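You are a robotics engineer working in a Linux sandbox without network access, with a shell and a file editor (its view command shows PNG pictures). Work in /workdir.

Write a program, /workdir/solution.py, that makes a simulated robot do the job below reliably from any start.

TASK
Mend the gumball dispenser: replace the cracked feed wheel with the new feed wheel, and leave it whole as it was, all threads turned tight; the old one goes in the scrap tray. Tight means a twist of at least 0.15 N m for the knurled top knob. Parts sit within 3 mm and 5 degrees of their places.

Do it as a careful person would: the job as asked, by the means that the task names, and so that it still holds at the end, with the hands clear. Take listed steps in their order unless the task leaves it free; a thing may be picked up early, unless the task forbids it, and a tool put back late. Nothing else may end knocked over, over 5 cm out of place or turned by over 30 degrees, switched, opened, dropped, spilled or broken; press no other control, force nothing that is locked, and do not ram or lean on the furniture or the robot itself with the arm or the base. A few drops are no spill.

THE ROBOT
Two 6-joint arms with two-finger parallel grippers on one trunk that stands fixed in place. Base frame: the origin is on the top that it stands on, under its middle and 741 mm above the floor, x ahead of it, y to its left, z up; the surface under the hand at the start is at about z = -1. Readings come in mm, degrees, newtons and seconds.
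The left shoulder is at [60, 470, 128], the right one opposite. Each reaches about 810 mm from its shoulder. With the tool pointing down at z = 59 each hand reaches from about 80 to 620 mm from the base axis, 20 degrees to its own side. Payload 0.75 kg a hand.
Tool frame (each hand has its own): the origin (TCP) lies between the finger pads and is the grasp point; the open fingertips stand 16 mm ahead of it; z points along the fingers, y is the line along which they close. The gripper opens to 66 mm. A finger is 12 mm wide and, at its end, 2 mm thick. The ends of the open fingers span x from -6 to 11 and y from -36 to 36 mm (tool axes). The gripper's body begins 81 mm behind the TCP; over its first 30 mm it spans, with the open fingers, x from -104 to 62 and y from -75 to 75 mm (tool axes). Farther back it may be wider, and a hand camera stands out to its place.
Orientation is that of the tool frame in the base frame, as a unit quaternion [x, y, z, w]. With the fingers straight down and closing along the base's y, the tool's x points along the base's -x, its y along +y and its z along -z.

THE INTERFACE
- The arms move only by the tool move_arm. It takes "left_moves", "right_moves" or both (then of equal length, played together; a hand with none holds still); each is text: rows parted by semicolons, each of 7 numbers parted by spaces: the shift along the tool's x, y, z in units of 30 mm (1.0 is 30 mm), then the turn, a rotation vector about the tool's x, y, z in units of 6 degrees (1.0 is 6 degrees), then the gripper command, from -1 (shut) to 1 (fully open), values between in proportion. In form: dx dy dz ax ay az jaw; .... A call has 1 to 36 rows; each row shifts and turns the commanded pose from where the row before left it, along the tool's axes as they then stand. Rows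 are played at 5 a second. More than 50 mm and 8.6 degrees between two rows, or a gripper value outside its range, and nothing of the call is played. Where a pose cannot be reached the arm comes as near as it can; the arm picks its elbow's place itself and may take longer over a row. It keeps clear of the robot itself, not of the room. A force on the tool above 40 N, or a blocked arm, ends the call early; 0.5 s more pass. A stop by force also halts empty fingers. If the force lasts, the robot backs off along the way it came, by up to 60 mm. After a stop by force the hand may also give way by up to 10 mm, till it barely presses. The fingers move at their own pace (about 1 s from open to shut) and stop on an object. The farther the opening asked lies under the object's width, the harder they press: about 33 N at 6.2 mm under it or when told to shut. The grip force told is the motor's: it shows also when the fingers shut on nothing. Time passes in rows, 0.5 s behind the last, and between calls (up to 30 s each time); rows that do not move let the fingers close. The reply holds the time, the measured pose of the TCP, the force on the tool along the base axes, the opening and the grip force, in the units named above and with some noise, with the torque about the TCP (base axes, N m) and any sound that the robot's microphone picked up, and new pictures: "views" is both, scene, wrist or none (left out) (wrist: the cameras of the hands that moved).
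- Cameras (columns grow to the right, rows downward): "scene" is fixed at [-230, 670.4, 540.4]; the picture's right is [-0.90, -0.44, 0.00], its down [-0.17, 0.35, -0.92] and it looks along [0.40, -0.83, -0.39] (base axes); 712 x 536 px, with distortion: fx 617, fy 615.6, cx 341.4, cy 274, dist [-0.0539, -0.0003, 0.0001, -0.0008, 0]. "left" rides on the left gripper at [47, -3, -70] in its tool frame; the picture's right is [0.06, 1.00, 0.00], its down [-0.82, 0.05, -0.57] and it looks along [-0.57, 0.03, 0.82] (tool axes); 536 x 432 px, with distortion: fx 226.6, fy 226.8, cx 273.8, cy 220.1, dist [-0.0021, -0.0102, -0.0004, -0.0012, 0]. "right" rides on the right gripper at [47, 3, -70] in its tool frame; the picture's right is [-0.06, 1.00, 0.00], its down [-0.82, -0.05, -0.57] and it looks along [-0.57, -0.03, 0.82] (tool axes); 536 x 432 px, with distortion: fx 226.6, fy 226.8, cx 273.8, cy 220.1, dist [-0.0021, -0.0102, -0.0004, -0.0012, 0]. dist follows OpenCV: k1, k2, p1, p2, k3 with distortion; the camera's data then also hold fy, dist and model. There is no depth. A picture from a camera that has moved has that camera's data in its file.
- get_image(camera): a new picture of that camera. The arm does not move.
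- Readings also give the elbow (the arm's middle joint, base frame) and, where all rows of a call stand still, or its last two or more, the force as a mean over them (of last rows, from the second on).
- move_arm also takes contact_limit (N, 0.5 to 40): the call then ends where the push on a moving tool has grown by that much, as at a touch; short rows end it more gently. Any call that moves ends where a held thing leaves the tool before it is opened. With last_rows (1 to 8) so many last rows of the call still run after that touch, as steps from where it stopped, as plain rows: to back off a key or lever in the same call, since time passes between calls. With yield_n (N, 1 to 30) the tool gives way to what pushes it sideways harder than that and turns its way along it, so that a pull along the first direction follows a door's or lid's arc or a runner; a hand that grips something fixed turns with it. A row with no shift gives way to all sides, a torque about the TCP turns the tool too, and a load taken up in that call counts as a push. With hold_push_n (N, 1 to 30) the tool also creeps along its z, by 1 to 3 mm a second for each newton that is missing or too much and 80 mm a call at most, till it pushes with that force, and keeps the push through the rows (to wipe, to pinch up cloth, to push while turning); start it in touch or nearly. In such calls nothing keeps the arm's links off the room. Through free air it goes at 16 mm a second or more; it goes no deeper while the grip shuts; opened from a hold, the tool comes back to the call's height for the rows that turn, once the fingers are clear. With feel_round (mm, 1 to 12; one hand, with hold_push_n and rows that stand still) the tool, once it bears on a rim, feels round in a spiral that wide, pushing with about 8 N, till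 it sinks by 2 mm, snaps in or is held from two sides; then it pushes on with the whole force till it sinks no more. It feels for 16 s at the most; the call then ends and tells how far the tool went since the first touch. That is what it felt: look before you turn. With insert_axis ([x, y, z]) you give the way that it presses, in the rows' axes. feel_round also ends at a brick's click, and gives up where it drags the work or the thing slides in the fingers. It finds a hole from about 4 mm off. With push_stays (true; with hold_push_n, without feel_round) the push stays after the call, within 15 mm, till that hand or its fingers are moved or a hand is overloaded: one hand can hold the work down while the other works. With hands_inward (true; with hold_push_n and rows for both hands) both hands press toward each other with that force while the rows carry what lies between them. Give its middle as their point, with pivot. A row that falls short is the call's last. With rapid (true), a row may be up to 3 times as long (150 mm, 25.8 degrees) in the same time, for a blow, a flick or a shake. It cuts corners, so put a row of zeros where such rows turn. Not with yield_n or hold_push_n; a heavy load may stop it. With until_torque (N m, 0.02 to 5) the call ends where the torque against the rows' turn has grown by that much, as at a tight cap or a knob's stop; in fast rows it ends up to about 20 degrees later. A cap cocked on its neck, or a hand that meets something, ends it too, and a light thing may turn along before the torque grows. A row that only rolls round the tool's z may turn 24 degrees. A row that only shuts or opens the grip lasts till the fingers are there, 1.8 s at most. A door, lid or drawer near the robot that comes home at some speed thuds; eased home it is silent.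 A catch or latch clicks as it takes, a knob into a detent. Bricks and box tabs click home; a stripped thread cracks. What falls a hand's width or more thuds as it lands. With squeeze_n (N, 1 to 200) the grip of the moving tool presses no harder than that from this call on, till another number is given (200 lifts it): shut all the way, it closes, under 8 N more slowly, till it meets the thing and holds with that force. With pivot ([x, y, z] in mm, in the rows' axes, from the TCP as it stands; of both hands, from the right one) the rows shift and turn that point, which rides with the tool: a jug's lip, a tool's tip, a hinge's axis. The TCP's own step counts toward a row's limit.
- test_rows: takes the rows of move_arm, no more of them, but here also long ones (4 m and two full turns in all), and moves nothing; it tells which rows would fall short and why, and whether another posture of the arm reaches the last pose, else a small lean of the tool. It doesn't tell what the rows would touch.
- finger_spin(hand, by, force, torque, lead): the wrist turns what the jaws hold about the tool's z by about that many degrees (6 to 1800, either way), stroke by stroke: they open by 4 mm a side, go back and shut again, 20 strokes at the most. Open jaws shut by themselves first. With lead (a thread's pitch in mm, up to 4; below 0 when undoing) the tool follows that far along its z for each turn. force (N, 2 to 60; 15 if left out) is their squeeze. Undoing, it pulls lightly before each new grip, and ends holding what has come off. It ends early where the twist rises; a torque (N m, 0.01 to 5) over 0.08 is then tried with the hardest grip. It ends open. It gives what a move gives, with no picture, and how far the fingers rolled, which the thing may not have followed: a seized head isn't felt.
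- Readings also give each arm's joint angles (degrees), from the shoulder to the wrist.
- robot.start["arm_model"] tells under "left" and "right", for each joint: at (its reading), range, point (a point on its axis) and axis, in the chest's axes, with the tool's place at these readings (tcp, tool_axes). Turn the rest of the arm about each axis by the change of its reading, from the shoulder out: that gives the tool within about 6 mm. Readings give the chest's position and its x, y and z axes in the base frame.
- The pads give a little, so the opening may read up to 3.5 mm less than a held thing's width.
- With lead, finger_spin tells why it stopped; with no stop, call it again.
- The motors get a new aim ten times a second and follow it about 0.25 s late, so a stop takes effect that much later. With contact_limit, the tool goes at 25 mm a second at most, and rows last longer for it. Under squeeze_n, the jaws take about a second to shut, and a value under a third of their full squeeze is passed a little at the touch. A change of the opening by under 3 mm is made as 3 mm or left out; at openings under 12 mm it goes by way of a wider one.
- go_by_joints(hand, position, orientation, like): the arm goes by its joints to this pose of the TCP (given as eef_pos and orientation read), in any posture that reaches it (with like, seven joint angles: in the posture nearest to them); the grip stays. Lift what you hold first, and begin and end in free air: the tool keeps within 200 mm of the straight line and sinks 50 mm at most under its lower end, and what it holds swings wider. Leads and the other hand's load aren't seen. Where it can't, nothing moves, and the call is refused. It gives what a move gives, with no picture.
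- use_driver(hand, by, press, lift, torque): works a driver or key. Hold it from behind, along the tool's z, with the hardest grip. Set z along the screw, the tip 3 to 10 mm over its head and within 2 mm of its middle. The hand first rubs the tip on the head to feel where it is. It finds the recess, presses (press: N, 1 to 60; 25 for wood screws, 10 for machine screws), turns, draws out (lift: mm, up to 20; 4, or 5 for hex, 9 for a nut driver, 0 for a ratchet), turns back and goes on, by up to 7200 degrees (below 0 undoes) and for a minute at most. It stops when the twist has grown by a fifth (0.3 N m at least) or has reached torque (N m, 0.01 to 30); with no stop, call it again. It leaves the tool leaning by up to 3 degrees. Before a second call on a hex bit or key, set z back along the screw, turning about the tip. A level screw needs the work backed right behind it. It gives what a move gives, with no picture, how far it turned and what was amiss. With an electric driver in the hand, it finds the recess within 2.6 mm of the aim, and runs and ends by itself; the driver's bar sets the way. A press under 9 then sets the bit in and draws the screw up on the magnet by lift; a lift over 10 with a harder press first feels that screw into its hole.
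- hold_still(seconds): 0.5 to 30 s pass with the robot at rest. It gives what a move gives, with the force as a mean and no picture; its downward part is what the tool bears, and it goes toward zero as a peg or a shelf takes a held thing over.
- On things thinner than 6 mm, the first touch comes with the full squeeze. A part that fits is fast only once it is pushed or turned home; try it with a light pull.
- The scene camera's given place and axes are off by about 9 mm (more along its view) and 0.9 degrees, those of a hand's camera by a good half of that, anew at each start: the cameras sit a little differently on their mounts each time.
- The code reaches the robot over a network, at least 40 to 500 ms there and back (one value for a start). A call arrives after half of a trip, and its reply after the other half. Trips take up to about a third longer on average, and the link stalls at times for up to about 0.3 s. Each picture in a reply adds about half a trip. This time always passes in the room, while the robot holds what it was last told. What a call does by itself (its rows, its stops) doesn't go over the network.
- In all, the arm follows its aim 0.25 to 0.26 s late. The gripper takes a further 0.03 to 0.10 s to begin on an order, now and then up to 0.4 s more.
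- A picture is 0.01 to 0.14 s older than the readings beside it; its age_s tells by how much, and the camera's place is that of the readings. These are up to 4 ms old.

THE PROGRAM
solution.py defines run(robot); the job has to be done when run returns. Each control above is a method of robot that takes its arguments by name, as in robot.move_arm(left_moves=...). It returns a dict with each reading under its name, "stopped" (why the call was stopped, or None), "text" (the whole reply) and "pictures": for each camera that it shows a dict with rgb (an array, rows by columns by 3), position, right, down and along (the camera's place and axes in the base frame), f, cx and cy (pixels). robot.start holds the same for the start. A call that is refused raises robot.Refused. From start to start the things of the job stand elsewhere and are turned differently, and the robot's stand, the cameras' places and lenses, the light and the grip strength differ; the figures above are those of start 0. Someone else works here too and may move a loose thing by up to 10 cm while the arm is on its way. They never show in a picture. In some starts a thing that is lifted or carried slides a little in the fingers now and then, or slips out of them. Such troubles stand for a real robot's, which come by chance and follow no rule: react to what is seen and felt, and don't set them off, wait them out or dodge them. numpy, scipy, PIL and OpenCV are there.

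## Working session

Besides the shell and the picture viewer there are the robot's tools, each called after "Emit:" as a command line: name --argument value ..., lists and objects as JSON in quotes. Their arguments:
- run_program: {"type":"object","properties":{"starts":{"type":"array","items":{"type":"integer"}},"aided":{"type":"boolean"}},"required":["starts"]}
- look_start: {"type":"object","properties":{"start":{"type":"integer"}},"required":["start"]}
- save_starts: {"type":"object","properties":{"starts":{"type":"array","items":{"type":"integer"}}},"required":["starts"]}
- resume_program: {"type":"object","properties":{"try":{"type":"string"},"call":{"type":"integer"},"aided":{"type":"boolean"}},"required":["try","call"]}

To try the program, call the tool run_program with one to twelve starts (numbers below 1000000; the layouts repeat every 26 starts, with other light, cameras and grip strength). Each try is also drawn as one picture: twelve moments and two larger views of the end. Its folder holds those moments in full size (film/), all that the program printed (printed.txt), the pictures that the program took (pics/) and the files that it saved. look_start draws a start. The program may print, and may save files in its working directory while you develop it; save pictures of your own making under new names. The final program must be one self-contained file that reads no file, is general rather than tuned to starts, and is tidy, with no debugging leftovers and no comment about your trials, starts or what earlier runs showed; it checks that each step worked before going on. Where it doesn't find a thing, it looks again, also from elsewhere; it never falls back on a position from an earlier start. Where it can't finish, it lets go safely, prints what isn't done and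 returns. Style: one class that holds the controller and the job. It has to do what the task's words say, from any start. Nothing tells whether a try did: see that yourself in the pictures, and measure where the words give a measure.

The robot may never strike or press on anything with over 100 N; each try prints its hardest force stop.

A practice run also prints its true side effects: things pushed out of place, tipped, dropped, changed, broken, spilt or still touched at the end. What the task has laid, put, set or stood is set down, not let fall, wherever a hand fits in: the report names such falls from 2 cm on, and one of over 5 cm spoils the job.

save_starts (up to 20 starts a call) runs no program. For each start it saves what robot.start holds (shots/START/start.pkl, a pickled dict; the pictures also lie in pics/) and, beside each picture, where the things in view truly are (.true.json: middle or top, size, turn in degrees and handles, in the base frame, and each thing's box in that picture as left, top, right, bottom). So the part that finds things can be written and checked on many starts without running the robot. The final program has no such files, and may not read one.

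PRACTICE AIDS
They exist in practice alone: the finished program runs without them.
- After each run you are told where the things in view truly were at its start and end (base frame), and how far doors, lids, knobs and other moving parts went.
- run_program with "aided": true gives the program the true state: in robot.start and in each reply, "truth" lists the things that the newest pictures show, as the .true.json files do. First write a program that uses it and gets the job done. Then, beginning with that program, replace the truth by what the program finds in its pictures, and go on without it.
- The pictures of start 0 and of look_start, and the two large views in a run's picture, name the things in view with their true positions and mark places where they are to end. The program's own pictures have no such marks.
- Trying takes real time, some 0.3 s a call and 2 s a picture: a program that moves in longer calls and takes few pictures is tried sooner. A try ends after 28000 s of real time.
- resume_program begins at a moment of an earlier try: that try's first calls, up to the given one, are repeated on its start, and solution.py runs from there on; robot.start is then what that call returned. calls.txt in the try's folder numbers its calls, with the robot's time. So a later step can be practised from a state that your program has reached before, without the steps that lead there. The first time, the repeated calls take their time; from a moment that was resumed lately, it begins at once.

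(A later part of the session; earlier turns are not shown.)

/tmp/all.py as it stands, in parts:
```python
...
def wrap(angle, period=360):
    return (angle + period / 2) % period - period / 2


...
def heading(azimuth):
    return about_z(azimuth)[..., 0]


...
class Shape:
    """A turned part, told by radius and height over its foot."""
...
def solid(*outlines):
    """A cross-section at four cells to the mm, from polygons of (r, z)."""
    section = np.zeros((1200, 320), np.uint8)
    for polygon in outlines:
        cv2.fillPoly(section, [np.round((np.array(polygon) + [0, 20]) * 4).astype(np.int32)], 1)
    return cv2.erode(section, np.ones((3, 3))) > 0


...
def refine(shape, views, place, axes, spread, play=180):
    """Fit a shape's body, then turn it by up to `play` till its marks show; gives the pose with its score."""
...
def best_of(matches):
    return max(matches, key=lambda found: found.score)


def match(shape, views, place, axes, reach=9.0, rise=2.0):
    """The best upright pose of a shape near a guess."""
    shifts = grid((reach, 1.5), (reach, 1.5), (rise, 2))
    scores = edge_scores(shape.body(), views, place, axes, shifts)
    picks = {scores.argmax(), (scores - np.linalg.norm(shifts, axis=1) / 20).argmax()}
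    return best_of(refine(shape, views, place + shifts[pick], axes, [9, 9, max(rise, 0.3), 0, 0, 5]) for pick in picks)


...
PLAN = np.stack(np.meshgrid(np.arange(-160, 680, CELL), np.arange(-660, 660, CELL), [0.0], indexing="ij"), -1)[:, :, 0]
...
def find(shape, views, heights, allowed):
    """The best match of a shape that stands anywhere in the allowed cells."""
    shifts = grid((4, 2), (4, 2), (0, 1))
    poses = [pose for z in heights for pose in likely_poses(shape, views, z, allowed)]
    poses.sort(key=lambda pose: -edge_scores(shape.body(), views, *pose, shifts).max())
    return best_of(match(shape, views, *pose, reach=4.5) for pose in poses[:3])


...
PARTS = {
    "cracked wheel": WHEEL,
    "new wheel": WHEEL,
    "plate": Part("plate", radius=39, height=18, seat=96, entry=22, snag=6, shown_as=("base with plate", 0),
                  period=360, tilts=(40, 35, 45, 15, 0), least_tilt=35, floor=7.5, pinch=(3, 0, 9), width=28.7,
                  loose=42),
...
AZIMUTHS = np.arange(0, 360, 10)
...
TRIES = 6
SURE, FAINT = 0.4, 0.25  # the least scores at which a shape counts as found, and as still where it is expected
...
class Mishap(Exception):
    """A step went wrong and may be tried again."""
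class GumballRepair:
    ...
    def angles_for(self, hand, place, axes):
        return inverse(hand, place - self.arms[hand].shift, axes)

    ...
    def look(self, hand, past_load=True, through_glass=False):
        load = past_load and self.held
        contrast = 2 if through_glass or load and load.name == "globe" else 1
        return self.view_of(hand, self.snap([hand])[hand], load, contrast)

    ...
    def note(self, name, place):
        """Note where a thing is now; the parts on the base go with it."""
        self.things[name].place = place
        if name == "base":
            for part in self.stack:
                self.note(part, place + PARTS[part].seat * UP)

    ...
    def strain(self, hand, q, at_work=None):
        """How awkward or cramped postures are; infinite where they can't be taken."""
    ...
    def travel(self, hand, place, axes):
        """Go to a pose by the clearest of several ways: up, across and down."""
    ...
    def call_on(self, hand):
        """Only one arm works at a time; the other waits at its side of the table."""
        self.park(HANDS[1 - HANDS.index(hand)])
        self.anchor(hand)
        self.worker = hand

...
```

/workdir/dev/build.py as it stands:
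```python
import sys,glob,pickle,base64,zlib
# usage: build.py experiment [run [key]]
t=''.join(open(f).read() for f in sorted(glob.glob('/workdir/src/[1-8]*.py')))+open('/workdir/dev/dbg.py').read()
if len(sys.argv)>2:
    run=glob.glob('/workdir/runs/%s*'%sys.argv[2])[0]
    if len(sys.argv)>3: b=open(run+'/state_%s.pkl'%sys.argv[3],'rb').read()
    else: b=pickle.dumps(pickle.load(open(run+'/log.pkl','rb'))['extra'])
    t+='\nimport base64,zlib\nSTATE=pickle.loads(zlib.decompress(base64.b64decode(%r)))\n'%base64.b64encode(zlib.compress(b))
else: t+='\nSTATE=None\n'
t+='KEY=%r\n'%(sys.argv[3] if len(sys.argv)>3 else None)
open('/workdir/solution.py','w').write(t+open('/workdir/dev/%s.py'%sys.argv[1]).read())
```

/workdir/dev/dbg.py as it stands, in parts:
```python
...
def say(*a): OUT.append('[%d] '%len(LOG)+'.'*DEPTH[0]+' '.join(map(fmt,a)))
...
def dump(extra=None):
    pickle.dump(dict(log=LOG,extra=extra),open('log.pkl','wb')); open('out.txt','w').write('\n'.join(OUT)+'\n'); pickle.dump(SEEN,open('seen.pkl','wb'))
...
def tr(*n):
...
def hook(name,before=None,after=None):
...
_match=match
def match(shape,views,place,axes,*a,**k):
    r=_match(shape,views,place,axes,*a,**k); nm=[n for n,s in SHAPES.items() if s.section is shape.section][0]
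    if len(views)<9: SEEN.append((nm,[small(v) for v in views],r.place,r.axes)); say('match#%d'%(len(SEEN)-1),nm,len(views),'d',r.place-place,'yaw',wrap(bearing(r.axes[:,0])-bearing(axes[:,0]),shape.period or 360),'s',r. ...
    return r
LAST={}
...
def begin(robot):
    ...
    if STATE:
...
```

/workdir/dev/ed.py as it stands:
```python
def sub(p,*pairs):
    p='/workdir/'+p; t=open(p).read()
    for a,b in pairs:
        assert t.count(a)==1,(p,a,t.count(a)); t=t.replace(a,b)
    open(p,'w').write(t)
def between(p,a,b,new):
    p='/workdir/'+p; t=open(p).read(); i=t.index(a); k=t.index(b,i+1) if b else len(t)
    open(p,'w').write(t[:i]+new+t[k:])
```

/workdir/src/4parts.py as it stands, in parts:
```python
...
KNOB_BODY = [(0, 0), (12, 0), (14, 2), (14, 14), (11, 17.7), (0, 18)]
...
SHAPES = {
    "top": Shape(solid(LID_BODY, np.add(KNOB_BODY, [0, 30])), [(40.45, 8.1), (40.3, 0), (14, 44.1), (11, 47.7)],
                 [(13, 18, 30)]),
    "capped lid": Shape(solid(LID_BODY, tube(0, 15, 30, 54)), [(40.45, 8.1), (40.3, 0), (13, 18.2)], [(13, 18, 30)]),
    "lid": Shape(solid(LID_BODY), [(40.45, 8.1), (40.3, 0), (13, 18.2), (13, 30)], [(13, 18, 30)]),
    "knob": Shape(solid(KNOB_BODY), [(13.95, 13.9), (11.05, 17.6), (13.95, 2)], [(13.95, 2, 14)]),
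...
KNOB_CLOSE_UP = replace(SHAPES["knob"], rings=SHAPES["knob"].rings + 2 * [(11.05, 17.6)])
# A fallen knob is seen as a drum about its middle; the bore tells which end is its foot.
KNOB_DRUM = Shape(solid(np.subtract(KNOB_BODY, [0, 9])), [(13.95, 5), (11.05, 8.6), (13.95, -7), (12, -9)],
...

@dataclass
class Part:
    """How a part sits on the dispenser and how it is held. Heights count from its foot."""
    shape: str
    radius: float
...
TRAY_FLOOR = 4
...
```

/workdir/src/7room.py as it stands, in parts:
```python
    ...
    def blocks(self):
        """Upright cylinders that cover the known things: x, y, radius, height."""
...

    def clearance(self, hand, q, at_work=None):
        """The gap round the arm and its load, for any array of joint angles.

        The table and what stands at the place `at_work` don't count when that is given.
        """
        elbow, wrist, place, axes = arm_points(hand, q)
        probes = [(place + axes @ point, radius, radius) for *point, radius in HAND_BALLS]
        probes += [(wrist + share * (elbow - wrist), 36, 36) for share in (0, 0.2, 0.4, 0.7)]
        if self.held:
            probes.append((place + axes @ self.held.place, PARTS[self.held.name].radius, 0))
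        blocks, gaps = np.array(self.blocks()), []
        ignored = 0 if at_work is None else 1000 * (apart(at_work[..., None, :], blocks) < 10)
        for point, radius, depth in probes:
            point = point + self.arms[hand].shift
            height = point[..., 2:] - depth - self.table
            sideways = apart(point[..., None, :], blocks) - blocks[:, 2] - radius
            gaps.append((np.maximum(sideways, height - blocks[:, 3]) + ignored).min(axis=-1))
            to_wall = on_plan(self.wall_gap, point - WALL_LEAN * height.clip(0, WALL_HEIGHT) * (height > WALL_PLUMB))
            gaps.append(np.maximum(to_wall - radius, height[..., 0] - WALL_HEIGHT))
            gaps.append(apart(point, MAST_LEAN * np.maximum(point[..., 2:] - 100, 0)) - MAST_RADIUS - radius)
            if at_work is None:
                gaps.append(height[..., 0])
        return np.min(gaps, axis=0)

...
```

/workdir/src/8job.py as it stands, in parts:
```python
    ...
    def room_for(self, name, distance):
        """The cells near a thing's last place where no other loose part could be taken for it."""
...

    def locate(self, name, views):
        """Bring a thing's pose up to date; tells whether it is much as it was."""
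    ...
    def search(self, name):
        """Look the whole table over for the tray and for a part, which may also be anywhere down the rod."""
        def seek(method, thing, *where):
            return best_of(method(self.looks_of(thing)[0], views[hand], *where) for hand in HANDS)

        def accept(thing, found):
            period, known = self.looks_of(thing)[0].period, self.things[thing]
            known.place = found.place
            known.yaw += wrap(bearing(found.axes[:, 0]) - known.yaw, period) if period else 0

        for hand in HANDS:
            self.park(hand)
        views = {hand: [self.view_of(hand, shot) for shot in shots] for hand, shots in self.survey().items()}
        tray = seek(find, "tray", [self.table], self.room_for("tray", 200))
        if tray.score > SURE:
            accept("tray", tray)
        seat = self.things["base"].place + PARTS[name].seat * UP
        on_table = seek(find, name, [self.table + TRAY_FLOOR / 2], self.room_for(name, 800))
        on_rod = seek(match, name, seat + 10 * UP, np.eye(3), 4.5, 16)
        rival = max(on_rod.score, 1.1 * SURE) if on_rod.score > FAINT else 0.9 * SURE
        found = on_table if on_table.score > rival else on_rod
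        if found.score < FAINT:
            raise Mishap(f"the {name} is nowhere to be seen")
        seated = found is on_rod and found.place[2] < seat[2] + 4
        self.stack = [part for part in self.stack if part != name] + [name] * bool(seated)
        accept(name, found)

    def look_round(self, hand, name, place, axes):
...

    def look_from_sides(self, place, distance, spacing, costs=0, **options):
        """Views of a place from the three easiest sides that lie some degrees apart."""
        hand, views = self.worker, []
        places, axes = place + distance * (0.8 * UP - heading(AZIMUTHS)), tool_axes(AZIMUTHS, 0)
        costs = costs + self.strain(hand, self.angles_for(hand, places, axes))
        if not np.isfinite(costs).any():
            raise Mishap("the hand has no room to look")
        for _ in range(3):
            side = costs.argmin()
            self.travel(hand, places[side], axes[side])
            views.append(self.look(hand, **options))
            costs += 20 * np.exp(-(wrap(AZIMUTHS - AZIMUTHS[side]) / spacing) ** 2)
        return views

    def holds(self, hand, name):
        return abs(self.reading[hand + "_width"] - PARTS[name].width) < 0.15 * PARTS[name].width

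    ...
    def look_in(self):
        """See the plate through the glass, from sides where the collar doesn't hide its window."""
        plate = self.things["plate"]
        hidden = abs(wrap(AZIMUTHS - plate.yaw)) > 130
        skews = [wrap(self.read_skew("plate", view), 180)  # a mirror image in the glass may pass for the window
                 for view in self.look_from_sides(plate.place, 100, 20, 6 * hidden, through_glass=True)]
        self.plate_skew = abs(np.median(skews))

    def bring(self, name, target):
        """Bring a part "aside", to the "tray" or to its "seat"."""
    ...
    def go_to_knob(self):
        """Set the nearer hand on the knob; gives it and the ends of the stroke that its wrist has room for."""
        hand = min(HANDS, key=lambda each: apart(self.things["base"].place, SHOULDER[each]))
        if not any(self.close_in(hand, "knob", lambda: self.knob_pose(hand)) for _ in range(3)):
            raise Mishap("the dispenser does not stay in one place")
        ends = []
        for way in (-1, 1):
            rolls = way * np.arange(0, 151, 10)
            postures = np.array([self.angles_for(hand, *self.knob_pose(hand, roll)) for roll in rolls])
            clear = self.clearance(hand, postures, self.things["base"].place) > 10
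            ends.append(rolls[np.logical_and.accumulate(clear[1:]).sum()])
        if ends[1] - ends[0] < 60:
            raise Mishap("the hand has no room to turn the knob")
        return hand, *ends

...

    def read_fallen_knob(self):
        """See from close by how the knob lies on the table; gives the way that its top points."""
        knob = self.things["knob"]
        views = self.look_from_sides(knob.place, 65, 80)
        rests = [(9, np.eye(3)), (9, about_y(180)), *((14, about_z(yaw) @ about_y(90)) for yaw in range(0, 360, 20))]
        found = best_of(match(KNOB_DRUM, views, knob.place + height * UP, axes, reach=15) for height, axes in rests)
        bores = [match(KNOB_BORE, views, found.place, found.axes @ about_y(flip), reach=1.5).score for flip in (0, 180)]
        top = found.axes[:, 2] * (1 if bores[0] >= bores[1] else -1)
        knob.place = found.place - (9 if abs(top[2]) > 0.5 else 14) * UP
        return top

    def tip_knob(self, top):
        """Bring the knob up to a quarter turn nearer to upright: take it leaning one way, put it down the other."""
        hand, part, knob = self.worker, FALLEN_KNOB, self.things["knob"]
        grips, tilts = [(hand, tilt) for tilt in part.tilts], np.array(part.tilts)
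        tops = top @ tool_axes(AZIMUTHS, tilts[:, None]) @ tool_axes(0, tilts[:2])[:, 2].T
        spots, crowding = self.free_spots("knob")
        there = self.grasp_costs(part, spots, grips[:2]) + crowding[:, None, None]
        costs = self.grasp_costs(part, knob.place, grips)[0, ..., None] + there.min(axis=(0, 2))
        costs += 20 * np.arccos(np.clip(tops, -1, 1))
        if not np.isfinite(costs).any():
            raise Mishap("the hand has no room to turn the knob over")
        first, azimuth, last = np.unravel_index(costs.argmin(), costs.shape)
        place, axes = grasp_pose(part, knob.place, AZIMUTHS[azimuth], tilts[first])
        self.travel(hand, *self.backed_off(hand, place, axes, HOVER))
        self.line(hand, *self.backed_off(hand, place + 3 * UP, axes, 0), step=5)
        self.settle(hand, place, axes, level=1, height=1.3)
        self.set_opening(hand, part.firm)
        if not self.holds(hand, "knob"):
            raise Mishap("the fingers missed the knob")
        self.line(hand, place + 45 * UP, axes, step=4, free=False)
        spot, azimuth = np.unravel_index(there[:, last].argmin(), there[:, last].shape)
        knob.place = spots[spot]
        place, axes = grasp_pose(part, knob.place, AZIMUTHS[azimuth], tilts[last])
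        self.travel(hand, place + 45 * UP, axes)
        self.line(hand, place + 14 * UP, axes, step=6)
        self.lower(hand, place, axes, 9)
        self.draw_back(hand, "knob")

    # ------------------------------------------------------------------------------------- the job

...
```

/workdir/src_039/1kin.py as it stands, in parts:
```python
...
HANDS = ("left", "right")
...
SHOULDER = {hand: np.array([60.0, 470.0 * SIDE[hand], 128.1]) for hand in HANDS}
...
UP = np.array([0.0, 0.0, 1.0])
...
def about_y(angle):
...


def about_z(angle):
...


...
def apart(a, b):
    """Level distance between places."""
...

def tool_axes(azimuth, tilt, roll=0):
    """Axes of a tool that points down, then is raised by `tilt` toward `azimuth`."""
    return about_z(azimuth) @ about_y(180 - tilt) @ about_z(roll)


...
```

```bash
cd /workdir && python3 - <<'E'
exec(open('dev/ed.py').read())
between('src/4parts.py','# A fallen knob','\n\n@dataclass\nclass Part','''# A knob that may lie any way round, with heights from its middle; the bore tells which end is its foot.
KNOB_DRUM = Shape(solid(np.subtract(KNOB_BODY, [0, 9])),
                  [(13.95, 5), (11.05, 8.6), (13.95, -7), (12, -9)] + 3 * [(3, -9)], [(13.95, -7, 5)])
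KNOB_RESTS = [(9, np.eye(3)), (9, about_y(180)), *((14, about_z(yaw) @ about_y(90)) for yaw in range(0, 360, 20))]
''')
between('src/8job.py','    def read_fallen_knob','    def tip_knob','''    def read_fallen_knob(self):
        """See from close by how the knob lies; gives the way that its top points."""
        def rest(height, axes):
            found = match(KNOB_DRUM, views, knob.place + height * UP, axes)
            found.score = np.mean([refine(KNOB_DRUM, [view], found.place, found.axes, [2, 2, 2, 0, 0, 5]).score
                                   for view in views])
            found.place = found.place - height * UP
            return found

        knob = self.things["knob"]
        self.call_on(nearer_hand(knob.place))
        views = self.look_from_sides(knob.place, 65, 80)
        knob.place = find(SHAPES["knob"], views, [self.table], self.room_for("knob", 100)).place
        knob.place[2] = self.table + TRAY_FLOOR / 2
        best = best_of(itertools.starmap(rest, KNOB_RESTS))
        if best.score < (FAINT + SURE) / 2:
            raise Mishap("the knob is not where it seemed to be")
        knob.place = best.place
        return best.axes[:, 2]

    def recover_knob(self, views):
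        """Look closely at the likeliest places till the fallen knob shows, and stand it on its foot."""
        allowed, top = self.room_for("knob", 800), None
        for _ in range(TRIES):
            guess = best_of(find(SHAPES["knob"], views[hand], [self.table], allowed) for hand in HANDS)
            allowed &= apart(PLAN, guess.place) > 30
            self.note("knob", guess.place)
            with suppress(Mishap):
                top = self.read_fallen_knob()
                break
        if top is None:
            raise Mishap("the knob is nowhere to be seen")
        for _ in range(TRIES):
            if top[2] > 0.5:
                return
            self.tip_knob(top)
            top = self.read_fallen_knob()
        raise Mishap("the knob does not stand on its foot")

''')
sub('src/8job.py',('''        if found.score < FAINT:
            raise Mishap(f"the {name} is nowhere to be seen")
        seated = found is on_rod and found.place[2] < seat[2] + 4
        self.stack = [part for part in self.stack if part != name] + [name] * bool(seated)
        accept(name, found)
''','''        on_rod = found is on_rod and found.score > FAINT
        seated = on_rod and found.place[2] < seat[2] + 4
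        self.stack = [part for part in self.stack if part != name] + [name] * bool(seated)
        if name == "knob" and not on_rod:
            self.recover_knob(views)
        elif found.score > FAINT:
            accept(name, found)
        else:
            raise Mishap(f"the {name} is nowhere to be seen")
'''),
('''        hand = min(HANDS, key=lambda each: apart(self.things["base"].place, SHOULDER[each]))
''','''        hand = nearer_hand(self.things["base"].place)
'''))
sub('src/1kin.py',('''def tool_axes(''','''def nearer_hand(place):
    return min(HANDS, key=lambda hand: apart(place, SHOULDER[hand]))


def tool_axes('''))
E
sed -n '/def search/,/def look_round/p' src/8job.py; grep -n "" runs/033_start574/out.txt | sed -n '160,182p' | cut -c1-170
```

```text
    def search(self, name):
        """Look the whole table over for the tray and for a part, which may also be anywhere down the rod."""
        def seek(method, thing, *where):
            return best_of(method(self.looks_of(thing)[0], views[hand], *where) for hand in HANDS)

        def accept(thing, found):
            period, known = self.looks_of(thing)[0].period, self.things[thing]
            known.place = found.place
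            known.yaw += wrap(bearing(found.axes[:, 0]) - known.yaw, period) if period else 0

        for hand in HANDS:
            self.park(hand)
        views = {hand: [self.view_of(hand, shot) for shot in shots] for hand, shots in self.survey().items()}
        tray = seek(find, "tray", [self.table], self.room_for("tray", 200))
        if tray.score > SURE:
            accept("tray", tray)
        seat = self.things["base"].place + PARTS[name].seat * UP
        on_table = seek(find, name, [self.table + TRAY_FLOOR / 2], self.room_for(name, 800))
        on_rod = seek(match, name, seat + 10 * UP, np.eye(3), 4.5, 16)
        rival = max(on_rod.score, 1.1 * SURE) if on_rod.score > FAINT else 0.9 * SURE
        found = on_table if on_table.score > rival else on_rod
        on_rod = found is on_rod and found.score > FAINT
        seated = on_rod and found.place[2] < seat[2] + 4
        self.stack = [part for part in self.stack if part != name] + [name] * bool(seated)
        if name == "knob" and not on_rod:
            self.recover_knob(views)
        elif found.score > FAINT:
            accept(name, found)
        else:
            raise Mishap(f"the {name} is nowhere to be seen")

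    def look_round(self, hand, name, place, axes):
160:[764] .gap 6.32
161:[764]    truth (base [283. -80. 107.] -120 0) (lid [286. -81. 198.] -113 0) (knob [285. -81. 228.] -20 0)
162:[764] === STATE knob_aside t 1393.70
163:[764] .plan {hand:right tilt:0 azimuth:200 target:aside place:[  36.  -212.    -4.8] yaw:60.13 cost:4.57}
164:[768] ....match#89 capped lid 1 d [-0.2 -0.2  0. ] yaw 0.00 s 0.96
165:[770] ....match#90 capped lid 2 d [-0.2 -0.  -0. ] yaw 0.00 s 0.96
166:[776] ..gauge#91 [ 0.9  0.1 17.3] d [-1.4  0.1 -0.9] [-0.3  0.6 -0. ] lean 1.34 s 0.68 w 27.00
167:[777] ....   !! move_arm (heard: thud stopped in row 12 (right hand): the held thing left the tool; the commanded pose is now the measured one) stopped in row 12 (rig
168:[778] ....XX play Mishap('the arm stopped short: stopped in row 12 (right hand): the held thing left the tool; the commanded pose is now the measured one')
169:[778] CLEAR knob
170:[778]    truth (base [283. -80. 107.] -120 0) (knob [ 205. -246.    2.] 28 180)
171:[780] SEARCH knob
172:[806] found {yaw:60.13 place:[ 202.7 -245.    -4.6]} (new wheel plate globe lid)
173:[806]    truth (base [283. -80. 107.] -120 0) (knob [ 205. -246.    2.] 28 180)
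174:[806] === STATE knob_aside t 1485.80
175:[806] .plan {hand:right tilt:0 azimuth:200 target:aside place:[  36.  -212.    -4.8] yaw:60.13 cost:3.54}
176:[811] ....match#92 knob 1 d [1.9 0.4 9.1] yaw -0.00 s 0.77
177:[813] ....match#93 knob 2 d [ 0.1 -0.3 -1.6] yaw -0.00 s 0.76
178:[821] ..gauge#94 [ 0.2 -0.1 22.7] d [-2.5 -0.1  4.1] [ 0.3 -4.5  0. ] lean 4.43 s 0.72 w 27.30
179:[823] ..gauge#95 [-0.4  0.1 23.2] d [-0.6  0.2  0.5] [-0.6 -0.5 -0. ] lean 0.53 s 0.69 w 26.70
180:[832] ..lower 1.78 8 side 0.75 lag 0.27 [0.3 2.  3.5 0. ] F (4 9 12 20 4) end [1.1 0.6 1.8]
181:[837] ...match#96 knob 1 d [ 0.3 -0.3  3.1] yaw -0.00 s 0.86
182:[837]    truth (base [283. -80. 107.] -120 0) (knob [  40. -212.    2.] 21 180)
```

```bash
cd /workdir && python3 - <<'E'
exec(open('dev/ed.py').read())
between('src/8job.py','        rival = max(on_rod','\n    def look_round','''        threaded = on_rod.score > FAINT and on_table.score < max(on_rod.score, 1.1 * SURE)
        seated = threaded and on_rod.place[2] < seat[2] + 4
        self.stack = [part for part in self.stack if part != name] + [name] * bool(seated)
        if threaded:
            accept(name, on_rod)
        elif name == "knob":
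            self.recover_knob(views)
        elif on_table.score > 0.9 * SURE:
            accept(name, on_table)
        else:
            raise Mishap(f"the {name} is nowhere to be seen")
''')
sub('src/7room.py',("1000 * (apart(at_work[..., None, :], blocks) < 10)","1000 * (apart(at_work[..., None, :], blocks) < 10 + blocks[:, 2] / 2)"))
open('dev/dbg.py','a').write('''hook('read_fallen_knob',lambda j:say('knob?',j.things['knob'].place),lambda j,r,n:(say('knob top',r,j.things['knob'].place),tr('knob')))
hook('tip_knob',lambda j,t:say('TIP'))
''')
sub('dev/dbg.py',("    r=_match(shape,views,place,axes,*a,**k); nm=","    r=_match(shape,views,place,axes,*a,**k)\n    if shape is KNOB_DRUM: return r\n    nm="))
E
cat > dev/e21.py <<'E'
def run(robot):
    j=begin(robot); j.held=None; j.stack=['new wheel','plate','globe','lid']
    for h in HANDS: j.arms[h].opening=66.
    try:
        j.search('knob'); j.bring('knob','seat')
    except Exception: print(traceback.format_exc()[-500:])
    finally: dump(); print('\n'.join(l[:150] for l in OUT if 'match' not in l and 'lower' not in l))
E
awk 'length>120' src/*.py; python3 dev/build.py e21 033_start763 end
```

```text
(no output)
```

Emit:
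resume_program --try "033_start763" --call 1378 --aided true

```text
start 763: the program ran to its end; ended at 2926 s after 91 calls; force stops 0; side effects: none; picture: runs/044_start763/film.png
truly, at the start (base frame, mm): red machine base middle [179.0, -71.0, 106.0], turned -115.0 degrees; new feed wheel middle [121.0, -207.0, 7.0], turned -2.0 degrees; brush plate middle [182.0, -72.0, 97.0], turned -115.0 degrees; gumball globe middle [182.0, -72.0, 134.0], turned -115.0 degrees; globe lid middle [182.0, -72.0, 197.0], turned -115.0 degrees; knurled top knob middle [182.0, -72.0, 221.0], turned -115.0 degrees; cracked feed wheel middle [182.0, -72.0, 95.0], turned -115.0 degrees; scrap tray top [183.0, 204.0, -4.0], turned -15.0 degrees; gumball refill jar middle [507.0, 254.0, 57.0], turned -96.0 degrees; scrap tray middle [183.0, 204.0, 6.0], turned -105.0 degrees; leaflet middle [383.0, -546.0, 124.0], turned -85.0 degrees
truly, at the end (base frame, mm): red machine base middle [182.0, -74.0, 106.0], turned -114.0 degrees; new feed wheel middle [184.0, -75.0, 95.0], turned 7.0 degrees; brush plate middle [185.0, -75.0, 97.0], turned -110.0 degrees; gumball globe middle [183.0, -74.0, 134.0], turned -111.0 degrees; globe lid middle [184.0, -75.0, 197.0], turned 74.0 degrees; knurled top knob middle [-67.0, -342.0, 1.0], turned 133.0 degrees; cracked feed wheel middle [182.0, 204.0, 11.0], turned -165.0 degrees; scrap tray top [183.0, 204.0, -4.0], turned -15.0 degrees; leaflet middle [383.0, -546.0, 124.0], turned -85.0 degrees; gumball refill jar middle [507.0, 254.0, 57.0], turned -96.0 degrees; scrap tray middle [183.0, 204.0, 6.0], turned -105.0 degrees
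Traceback (most recent call last):
  File "solution.py", line 1781, in run
    j.search('knob'); j.bring('knob','seat')
    ~~~~~~~~^^^^^^^^
  File "solution.py", line 1717, in w
    try: r=f(j,*a,**k)
           ~^^^^^^^^^^
  File "solution.py", line 1216, in search
    self.recover_knob(views)
    ~~~~~~~~~~~~~~~~~^^^^^^^
  File "solution.py", line 1570, in recover_knob
    raise Mishap("the knob is nowhere to be seen")
<run_path>.Mishap: the knob is nowhere to be seen

[4] SEARCH knob
[30] .knob? [153.1 276.4  -5.8]
[36] ..travel gaps 25.43 9.25 9.25 60
[40] ..travel gaps 19.26 9.12 9.12 83
[41] ..XX read_fallen_knob Mishap('the knob is not where it seemed to be')
[41] .knob? [242.3 250.4   0.3]
[46] ..travel gaps 35.80 9.67 9.67 64
[50] ..XX read_fallen_knob Mishap('the knob is not where it seemed to be')
[50] .knob? [ -73.6 -323.3   -8.5]
[64] ....   !! move_arm (right hand out of reach, approached as far as the arm can: row 2 (row 2: the arm would meet the robot's body; short by 3.0 mm
[65] ....XX play Mishap('the arm stopped short: out of reach')
[65] .knob? [ 145.6 -376.3  -10.8]
[69] ..travel gaps 22.80 11.29 11.29 89
[73] ....   !! move_arm (right hand out of reach, approached as far as the arm can: row 16 (row 16: the arm would meet the robot's body; short by 5.0 
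[74] ....XX play Mishap('the arm stopped short: out of reach')
[74] .knob? [203.3 124.5 -13.8]
[76] ..travel gaps 5.92 5.92 41.02 68
[87] ..travel gaps 15.90 1.18 1.18 71
[88] ..XX read_fallen_knob Mishap('the knob is not where it seemed to be')
[88] .knob? [161.3 -16.1  -5.1]
[90] ..travel gaps 11.31 11.31 41.02 68
[91] ..XX read_fallen_knob Mishap('the hand has no room to look')
[91] .XX search Mishap('the knob is nowhere to be seen')
```

```bash
cd /workdir && python3 - <<'E'
exec(open('dev/ed.py').read())
between('src/8job.py','    def look_from_sides','    def holds(','''    def look_from_sides(self, place, distances, spacing, costs=0, **options):
        """Views of a place from the three easiest sides that lie some degrees apart, from near where there is room."""
        hand, views, distances = self.worker, [], np.array(distances)[:, None]
        places, axes = place + distances[..., None] * (0.8 * UP - heading(AZIMUTHS)), tool_axes(AZIMUTHS, 0)
        costs = costs + distances / 25 + self.strain(hand, self.angles_for(hand, places, axes))
        while len(views) < 3:
            far, side = np.unravel_index(costs.argmin(), costs.shape)
            if costs[far, side] > 60:
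                raise Mishap("the hand has no room to look")
            with suppress(Mishap):
                self.travel(hand, places[far, side], axes[side])
                views.append(self.look(hand, **options))
            costs += 20 * np.exp(-(wrap(AZIMUTHS - AZIMUTHS[side]) / spacing) ** 2)
        return views

''')
sub('src/8job.py',('plate.place, 100, 20,','plate.place, [100], 20,'),('knob.place, 65, 80)','knob.place, [65, 95, 125], 80)'))
E
python3 dev/build.py e21 033_start763 end
```

```text
(no output)
```

Emit:
resume_program --try "033_start763" --call 1378 --aided true

```text
start 763: the program ran to its end; ended at 2766 s after 61 calls; force stops 0; side effects: none; picture: runs/045_start763/film.png
truly, at the start (base frame, mm): red machine base middle [179.0, -71.0, 106.0], turned -115.0 degrees; new feed wheel middle [121.0, -207.0, 7.0], turned -2.0 degrees; brush plate middle [182.0, -72.0, 97.0], turned -115.0 degrees; gumball globe middle [182.0, -72.0, 134.0], turned -115.0 degrees; globe lid middle [182.0, -72.0, 197.0], turned -115.0 degrees; knurled top knob middle [182.0, -72.0, 221.0], turned -115.0 degrees; cracked feed wheel middle [182.0, -72.0, 95.0], turned -115.0 degrees; scrap tray top [183.0, 204.0, -4.0], turned -15.0 degrees; gumball refill jar middle [507.0, 254.0, 57.0], turned -96.0 degrees; scrap tray middle [183.0, 204.0, 6.0], turned -105.0 degrees; leaflet middle [383.0, -546.0, 124.0], turned -85.0 degrees
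truly, at the end (base frame, mm): red machine base middle [182.0, -74.0, 106.0], turned -114.0 degrees; new feed wheel middle [184.0, -75.0, 95.0], turned 7.0 degrees; brush plate middle [185.0, -75.0, 97.0], turned -110.0 degrees; gumball globe middle [183.0, -74.0, 134.0], turned -111.0 degrees; globe lid middle [184.0, -75.0, 197.0], turned 74.0 degrees; knurled top knob middle [-67.0, -342.0, 1.0], turned 133.0 degrees; cracked feed wheel middle [182.0, 204.0, 11.0], turned -165.0 degrees; scrap tray top [183.0, 204.0, -4.0], turned -15.0 degrees; scrap tray middle [183.0, 204.0, 6.0], turned -105.0 degrees; leaflet middle [383.0, -546.0, 124.0], turned -85.0 degrees; gumball refill jar middle [507.0, 254.0, 57.0], turned -96.0 degrees
n w
    try: r=f(j,*a,**k)
           ~^^^^^^^^^^
  File "solution.py", line 1216, in search
    self.recover_knob(views)
    ~~~~~~~~~~~~~~~~~^^^^^^^
  File "solution.py", line 1575, in recover_knob
    self.tip_knob(top)
    ~~~~~~~~~~~~~^^^^^
  File "solution.py", line 1718, in w
    try: r=f(j,*a,**k)
           ~^^^^^^^^^^
  File "solution.py", line 1589, in tip_knob
    raise Mishap("the hand has no room to turn the knob over")
<run_path>.Mishap: the hand has no room to turn the knob over

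[4] SEARCH knob
[30] .knob? [153.  276.4  -5.8]
[41] ..XX read_fallen_knob Mishap('the knob is not where it seemed to be')
[41] .knob? [242.3 250.4   0. ]
[49] ..XX read_fallen_knob Mishap('the knob is not where it seemed to be')
[49] .knob? [154.9 371.1 -10. ]
[61] .knob top [ 0.7 -0.7  0. ] [146.2 275.2  -7.2]
[61] .   truth (knob [ -67. -342.    1.] 133 180)
[61] .TIP
[61] ..XX tip_knob Mishap('the hand has no room to turn the knob over')
```

```bash
cd /workdir && python3 - <<'E'
exec(open('dev/ed.py').read())
between('src/8job.py','    def room_for','    def locate(','''    def room_for(self, name, distance):
        """The cells near a thing's last place where no other part, and no corner of base or tray, passes for it."""
        far = {other: apart(PLAN, thing.place) for other, thing in self.things.items()}
        allowed = (far[name] < distance) & (self.wall_gap > 0)
        if name in PARTS:
            allowed &= (far["base"] > 66) & (abs(far["tray"] - 75) > 17)
            for other in PARTS.keys() - {name}:
                allowed &= far[other] > PARTS[other].radius
        return allowed

''')
E
python3 dev/build.py e21 033_start763 end
```

```text
(no output)
```

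Emit:
resume_program --try "033_start763" --call 1378 --aided true

```text
start 763: the program ran to its end; ended at 3093 s after 180 calls; force stops 0; side effects: none; picture: runs/046_start763/film.png
truly, at the start (base frame, mm): red machine base middle [179.0, -71.0, 106.0], turned -115.0 degrees; new feed wheel middle [121.0, -207.0, 7.0], turned -2.0 degrees; brush plate middle [182.0, -72.0, 97.0], turned -115.0 degrees; gumball globe middle [182.0, -72.0, 134.0], turned -115.0 degrees; globe lid middle [182.0, -72.0, 197.0], turned -115.0 degrees; knurled top knob middle [182.0, -72.0, 221.0], turned -115.0 degrees; cracked feed wheel middle [182.0, -72.0, 95.0], turned -115.0 degrees; scrap tray top [183.0, 204.0, -4.0], turned -15.0 degrees; gumball refill jar middle [507.0, 254.0, 57.0], turned -96.0 degrees; scrap tray middle [183.0, 204.0, 6.0], turned -105.0 degrees; leaflet middle [383.0, -546.0, 124.0], turned -85.0 degrees
truly, at the end (base frame, mm): red machine base middle [182.0, -74.0, 106.0], turned -114.0 degrees; new feed wheel middle [184.0, -75.0, 95.0], turned 7.0 degrees; brush plate middle [185.0, -75.0, 97.0], turned -110.0 degrees; gumball globe middle [183.0, -74.0, 134.0], turned -111.0 degrees; globe lid middle [183.0, -75.0, 197.0], turned 74.0 degrees; knurled top knob middle [184.0, -75.0, 227.0], turned -177.0 degrees; cracked feed wheel middle [182.0, 204.0, 11.0], turned -165.0 degrees; scrap tray top [183.0, 204.0, -4.0], turned -15.0 degrees; gumball refill jar middle [507.0, 254.0, 57.0], turned -96.0 degrees; scrap tray middle [183.0, 204.0, 6.0], turned -105.0 degrees
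[4] SEARCH knob
[30] .knob? [155.1 370.3  -9.4]
[43] ..XX read_fallen_knob Mishap('the knob is not where it seemed to be')
[43] .knob? [ 145.9 -375.9  -11.2]
[52] ..travel gaps 37.79 8.00 8.00 102
[56] ..travel gaps 8.00 8.00 23.67 94
[57] ..XX read_fallen_knob Mishap('the knob is not where it seemed to be')
[57] .knob? [ -74.2 -328.5   -8.5]
[69] ....   !! move_arm (right hand out of reach, approached as far as the arm can: row 1 (row 1: the arm would meet the robot's body; short by 13.0 m
[70] ....XX play Mishap('the arm stopped short: out of reach')
[73] .knob top [ 0. -0. -1.] [ -79.  -340.    -7.7]
[73] .   truth (knob [ -67. -342.    1.] 133 180)
[73] .TIP
[98] .knob? [ -20. -212.   -8.]
[109] .knob top [ 1.  -0.2  0. ] [ -15.5 -207.    -7.5]
[109] .   truth (knob [  -6. -209.    6.] 81 90)
[109] .TIP
[131] .knob? [ 484. -212.   -8.]
[139] .knob top [ 0. -0.  1.] [ 485.2 -210.5   -7.6]
[139] .   truth (knob [ 493. -206.    1.] 77 0)
[139] found {yaw:139.73 place:[ 485.2 -210.5   -7.6]} (new wheel plate globe lid)
[139]    truth (base [182. -74. 106.] -114 0) (knob [ 493. -206.    1.] 77 0)
[139] === STATE knob_seat t 3018.30
[139] .plan {hand:right tilt:20 azimuth:320 target:seat place:[176.3 -75.4 217.2] yaw:250.00 cost:4.70}
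[151] ..gauge#17 [ 6.3 -0.2 20.2] d [ 0.2 -0.3 -0.8] [ 0.  0. -0.] lean 0.71 s 0.71 w 27.80
[159] ..gauge#19 [ 6.2 -0.1 20.2] d [-0.1  0.  -0.1] [-0.  0.  0.] lean 0.31 s 0.59 w 27.80
[163] ..gauge#20 [ 6.2 -0.1 20.1] d [ 0. -0. -0.] [-0.  0.  0.] lean 0.13 s 0.62 w 27.80
[180] ..gap 6.64
[180]    truth (base [182. -74. 106.] -114 0) (knob [184. -75. 227.] -177 0)
```

```bash
cd /workdir && python3 dev/build.py e21 031_start517 end
```

```text
(no output)
```

Emit:
resume_program --try "031_start517" --call 552 --aided true

```text
start 517: the program ran to its end; ended at 1425 s after 125 calls; force stops 0; side effects: none; picture: runs/047_start517/film.png
truly, at the start (base frame, mm): red machine base middle [165.0, -59.0, 112.0], turned -19.0 degrees; new feed wheel middle [20.0, -240.0, 13.0], turned -144.0 degrees; brush plate middle [166.0, -57.0, 103.0], turned -19.0 degrees; gumball globe middle [166.0, -57.0, 140.0], turned -19.0 degrees; globe lid middle [166.0, -57.0, 203.0], turned -19.0 degrees; knurled top knob middle [166.0, -57.0, 227.0], turned -19.0 degrees; cracked feed wheel middle [166.0, -57.0, 101.0], turned -19.0 degrees; scrap tray top [207.0, 265.0, 2.0], turned -31.0 degrees; scrap tray middle [207.0, 265.0, 12.0], turned -121.0 degrees; leaflet middle [366.0, -404.0, 130.0], turned -79.0 degrees; gumball refill jar middle [534.0, 303.0, 63.0], turned -94.0 degrees
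truly, at the end (base frame, mm): red machine base middle [165.0, -59.0, 112.0], turned -19.0 degrees; new feed wheel middle [166.0, -57.0, 101.0], turned -138.0 degrees; brush plate middle [166.0, -58.0, 103.0], turned -19.0 degrees; gumball globe middle [165.0, -57.0, 140.0], turned -19.0 degrees; globe lid middle [166.0, -58.0, 203.0], turned -12.0 degrees; knurled top knob middle [166.0, -57.0, 233.0], turned -151.0 degrees; cracked feed wheel middle [206.0, 265.0, 17.0], turned -59.0 degrees; scrap tray top [207.0, 265.0, 2.0], turned -31.0 degrees; leaflet middle [366.0, -404.0, 130.0], turned -79.0 degrees; scrap tray middle [207.0, 265.0, 12.0], turned -121.0 degrees
[4] SEARCH knob
[31] .knob? [502.1 295.1  -4.8]
[42] ..XX read_fallen_knob Mishap('the knob is not where it seemed to be')
[42] .knob? [ -4.9 119.6   0.9]
[51] .knob top [0.7 0.7 0. ] [ -3.  124.7  -1.2]
[51] .   truth (knob [ -4. 124.  12.] -45 86)
[51] .TIP
[74] .knob? [344.  404.   -2.2]
[82] ..travel gaps 25.00 9.08 9.08 49
[83] .knob top [ 0. -0.  1.] [343.9 404.3   0.1]
[83] .   truth (knob [338. 409.   7.] 0 0)
[83] found {yaw:-99.96 place:[343.9 404.3   0.1]} (new wheel plate globe lid)
[83]    truth (base [165. -59. 112.] -19 0) (knob [338. 409.   7.] 0 0)
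[83] === STATE knob_seat t 1337.20
[83] .plan {hand:left tilt:20 azimuth:70 target:seat place:[162.1 -59.8 223. ] yaw:110.00 cost:4.47}
[87] ...travel gaps 11.00 11.00 51.89 75
[96] ..gauge#11 [ 5.8 -0.2 20.7] d [ 0.  -0.  -0.2] [ 0.1  0.1 -0. ] lean 0.31 s 0.69 w 27.00
[104] ..gauge#13 [ 5.9  0.1 20.5] d [ 0.1  0.2 -0.2] [-0.   0.1  0. ] lean 0.45 s 0.65 w 27.00
[108] ..gauge#14 [ 5.9  0.1 20.5] d [-0.  0. -0.] [-0.   0.1  0. ] lean 0.10 s 0.63 w 27.00
[125] ..gap 7.40
[125]    truth (base [165. -59. 112.] -19 0) (knob [166. -57. 233.] -151 0)
```

```bash
cd /workdir && python3 dev/build.py e21 033_start790 end
```

```text
(no output)
```

Emit:
resume_program --try "033_start790" --call 1318 --aided true

```text
start 790: the program ran to its end; ended at 2792 s after 113 calls; force stops 0; side effects: none; picture: runs/048_start790/film.png
truly, at the start (base frame, mm): red machine base middle [240.0, -18.0, 109.0], turned -87.0 degrees; new feed wheel middle [196.0, -300.0, 10.0], turned -145.0 degrees; brush plate middle [243.0, -17.0, 100.0], turned -87.0 degrees; gumball globe middle [243.0, -17.0, 137.0], turned -87.0 degrees; globe lid middle [243.0, -17.0, 200.0], turned -87.0 degrees; knurled top knob middle [243.0, -17.0, 224.0], turned -87.0 degrees; cracked feed wheel middle [243.0, -17.0, 98.0], turned -87.0 degrees; scrap tray top [51.0, 177.0, -1.0], turned 6.0 degrees; gumball refill jar middle [466.0, 333.0, 60.0], turned -84.0 degrees; scrap tray middle [51.0, 177.0, 9.0], turned -84.0 degrees
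truly, at the end (base frame, mm): red machine base middle [241.0, -17.0, 109.0], turned -87.0 degrees; new feed wheel middle [244.0, -18.0, 98.0], turned 151.0 degrees; brush plate middle [244.0, -18.0, 100.0], turned -87.0 degrees; gumball globe middle [243.0, -17.0, 137.0], turned -87.0 degrees; globe lid middle [244.0, -17.0, 200.0], turned -103.0 degrees; knurled top knob middle [243.0, -17.0, 230.0], turned 65.0 degrees; cracked feed wheel middle [50.0, 178.0, 14.0], turned -157.0 degrees; scrap tray top [51.0, 177.0, -1.0], turned 6.0 degrees; gumball refill jar middle [466.0, 333.0, 60.0], turned -84.0 degrees; scrap tray middle [51.0, 177.0, 9.0], turned -84.0 degrees
[4] SEARCH knob
[29] .knob? [ 155.1 -235.2   -7.5]
[40] .knob top [ 0.7  0.7 -0. ] [ 156.3 -235.7   -2.9]
[40] .   truth (knob [ 155. -236.    9.] -50 90)
[40] .TIP
[64] .knob? [ 288.  -408.    -3.6]
[73] .knob top [-0. -0.  1.] [ 286.9 -407.    -2.6]
[73] .   truth (knob [ 284. -410.    4.] 143 0)
[73] found {yaw:-119.98 place:[ 286.9 -407.    -2.6]} (new wheel plate globe lid)
[73]    truth (base [240. -18. 109.] -87 0) (knob [ 284. -410.    4.] 143 0)
[73] === STATE knob_seat t 2719.70
[73] .plan {hand:right tilt:10 azimuth:150 target:seat place:[241.9 -15.6 222.2] yaw:160.00 cost:3.04}
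[84] ..gauge#8 [ 5.2  0.  17.9] d [ 0.3  0.3 -1.9] [-0.1  0.   0. ] lean 0.34 s 0.76 w 27.40
[92] ..gauge#10 [ 5.8  0.  22.3] d [ 0.6 -0.   4.4] [ 0.1 -0.2 -0. ] lean 0.29 s 0.63 w 27.40
[96] ..gauge#11 [ 5.9  0.  22.1] d [ 0.1 -0.  -0.3] [ 0.1 -0.2 -0. ] lean 0.29 s 0.64 w 27.40
[113] ..gap 6.35
[113]    truth (base [241. -17. 109.] -87 0) (knob [243. -17. 230.] 65 0)
```

```bash
cd /workdir && python3 dev/build.py e12
```

```text
(no output)
```

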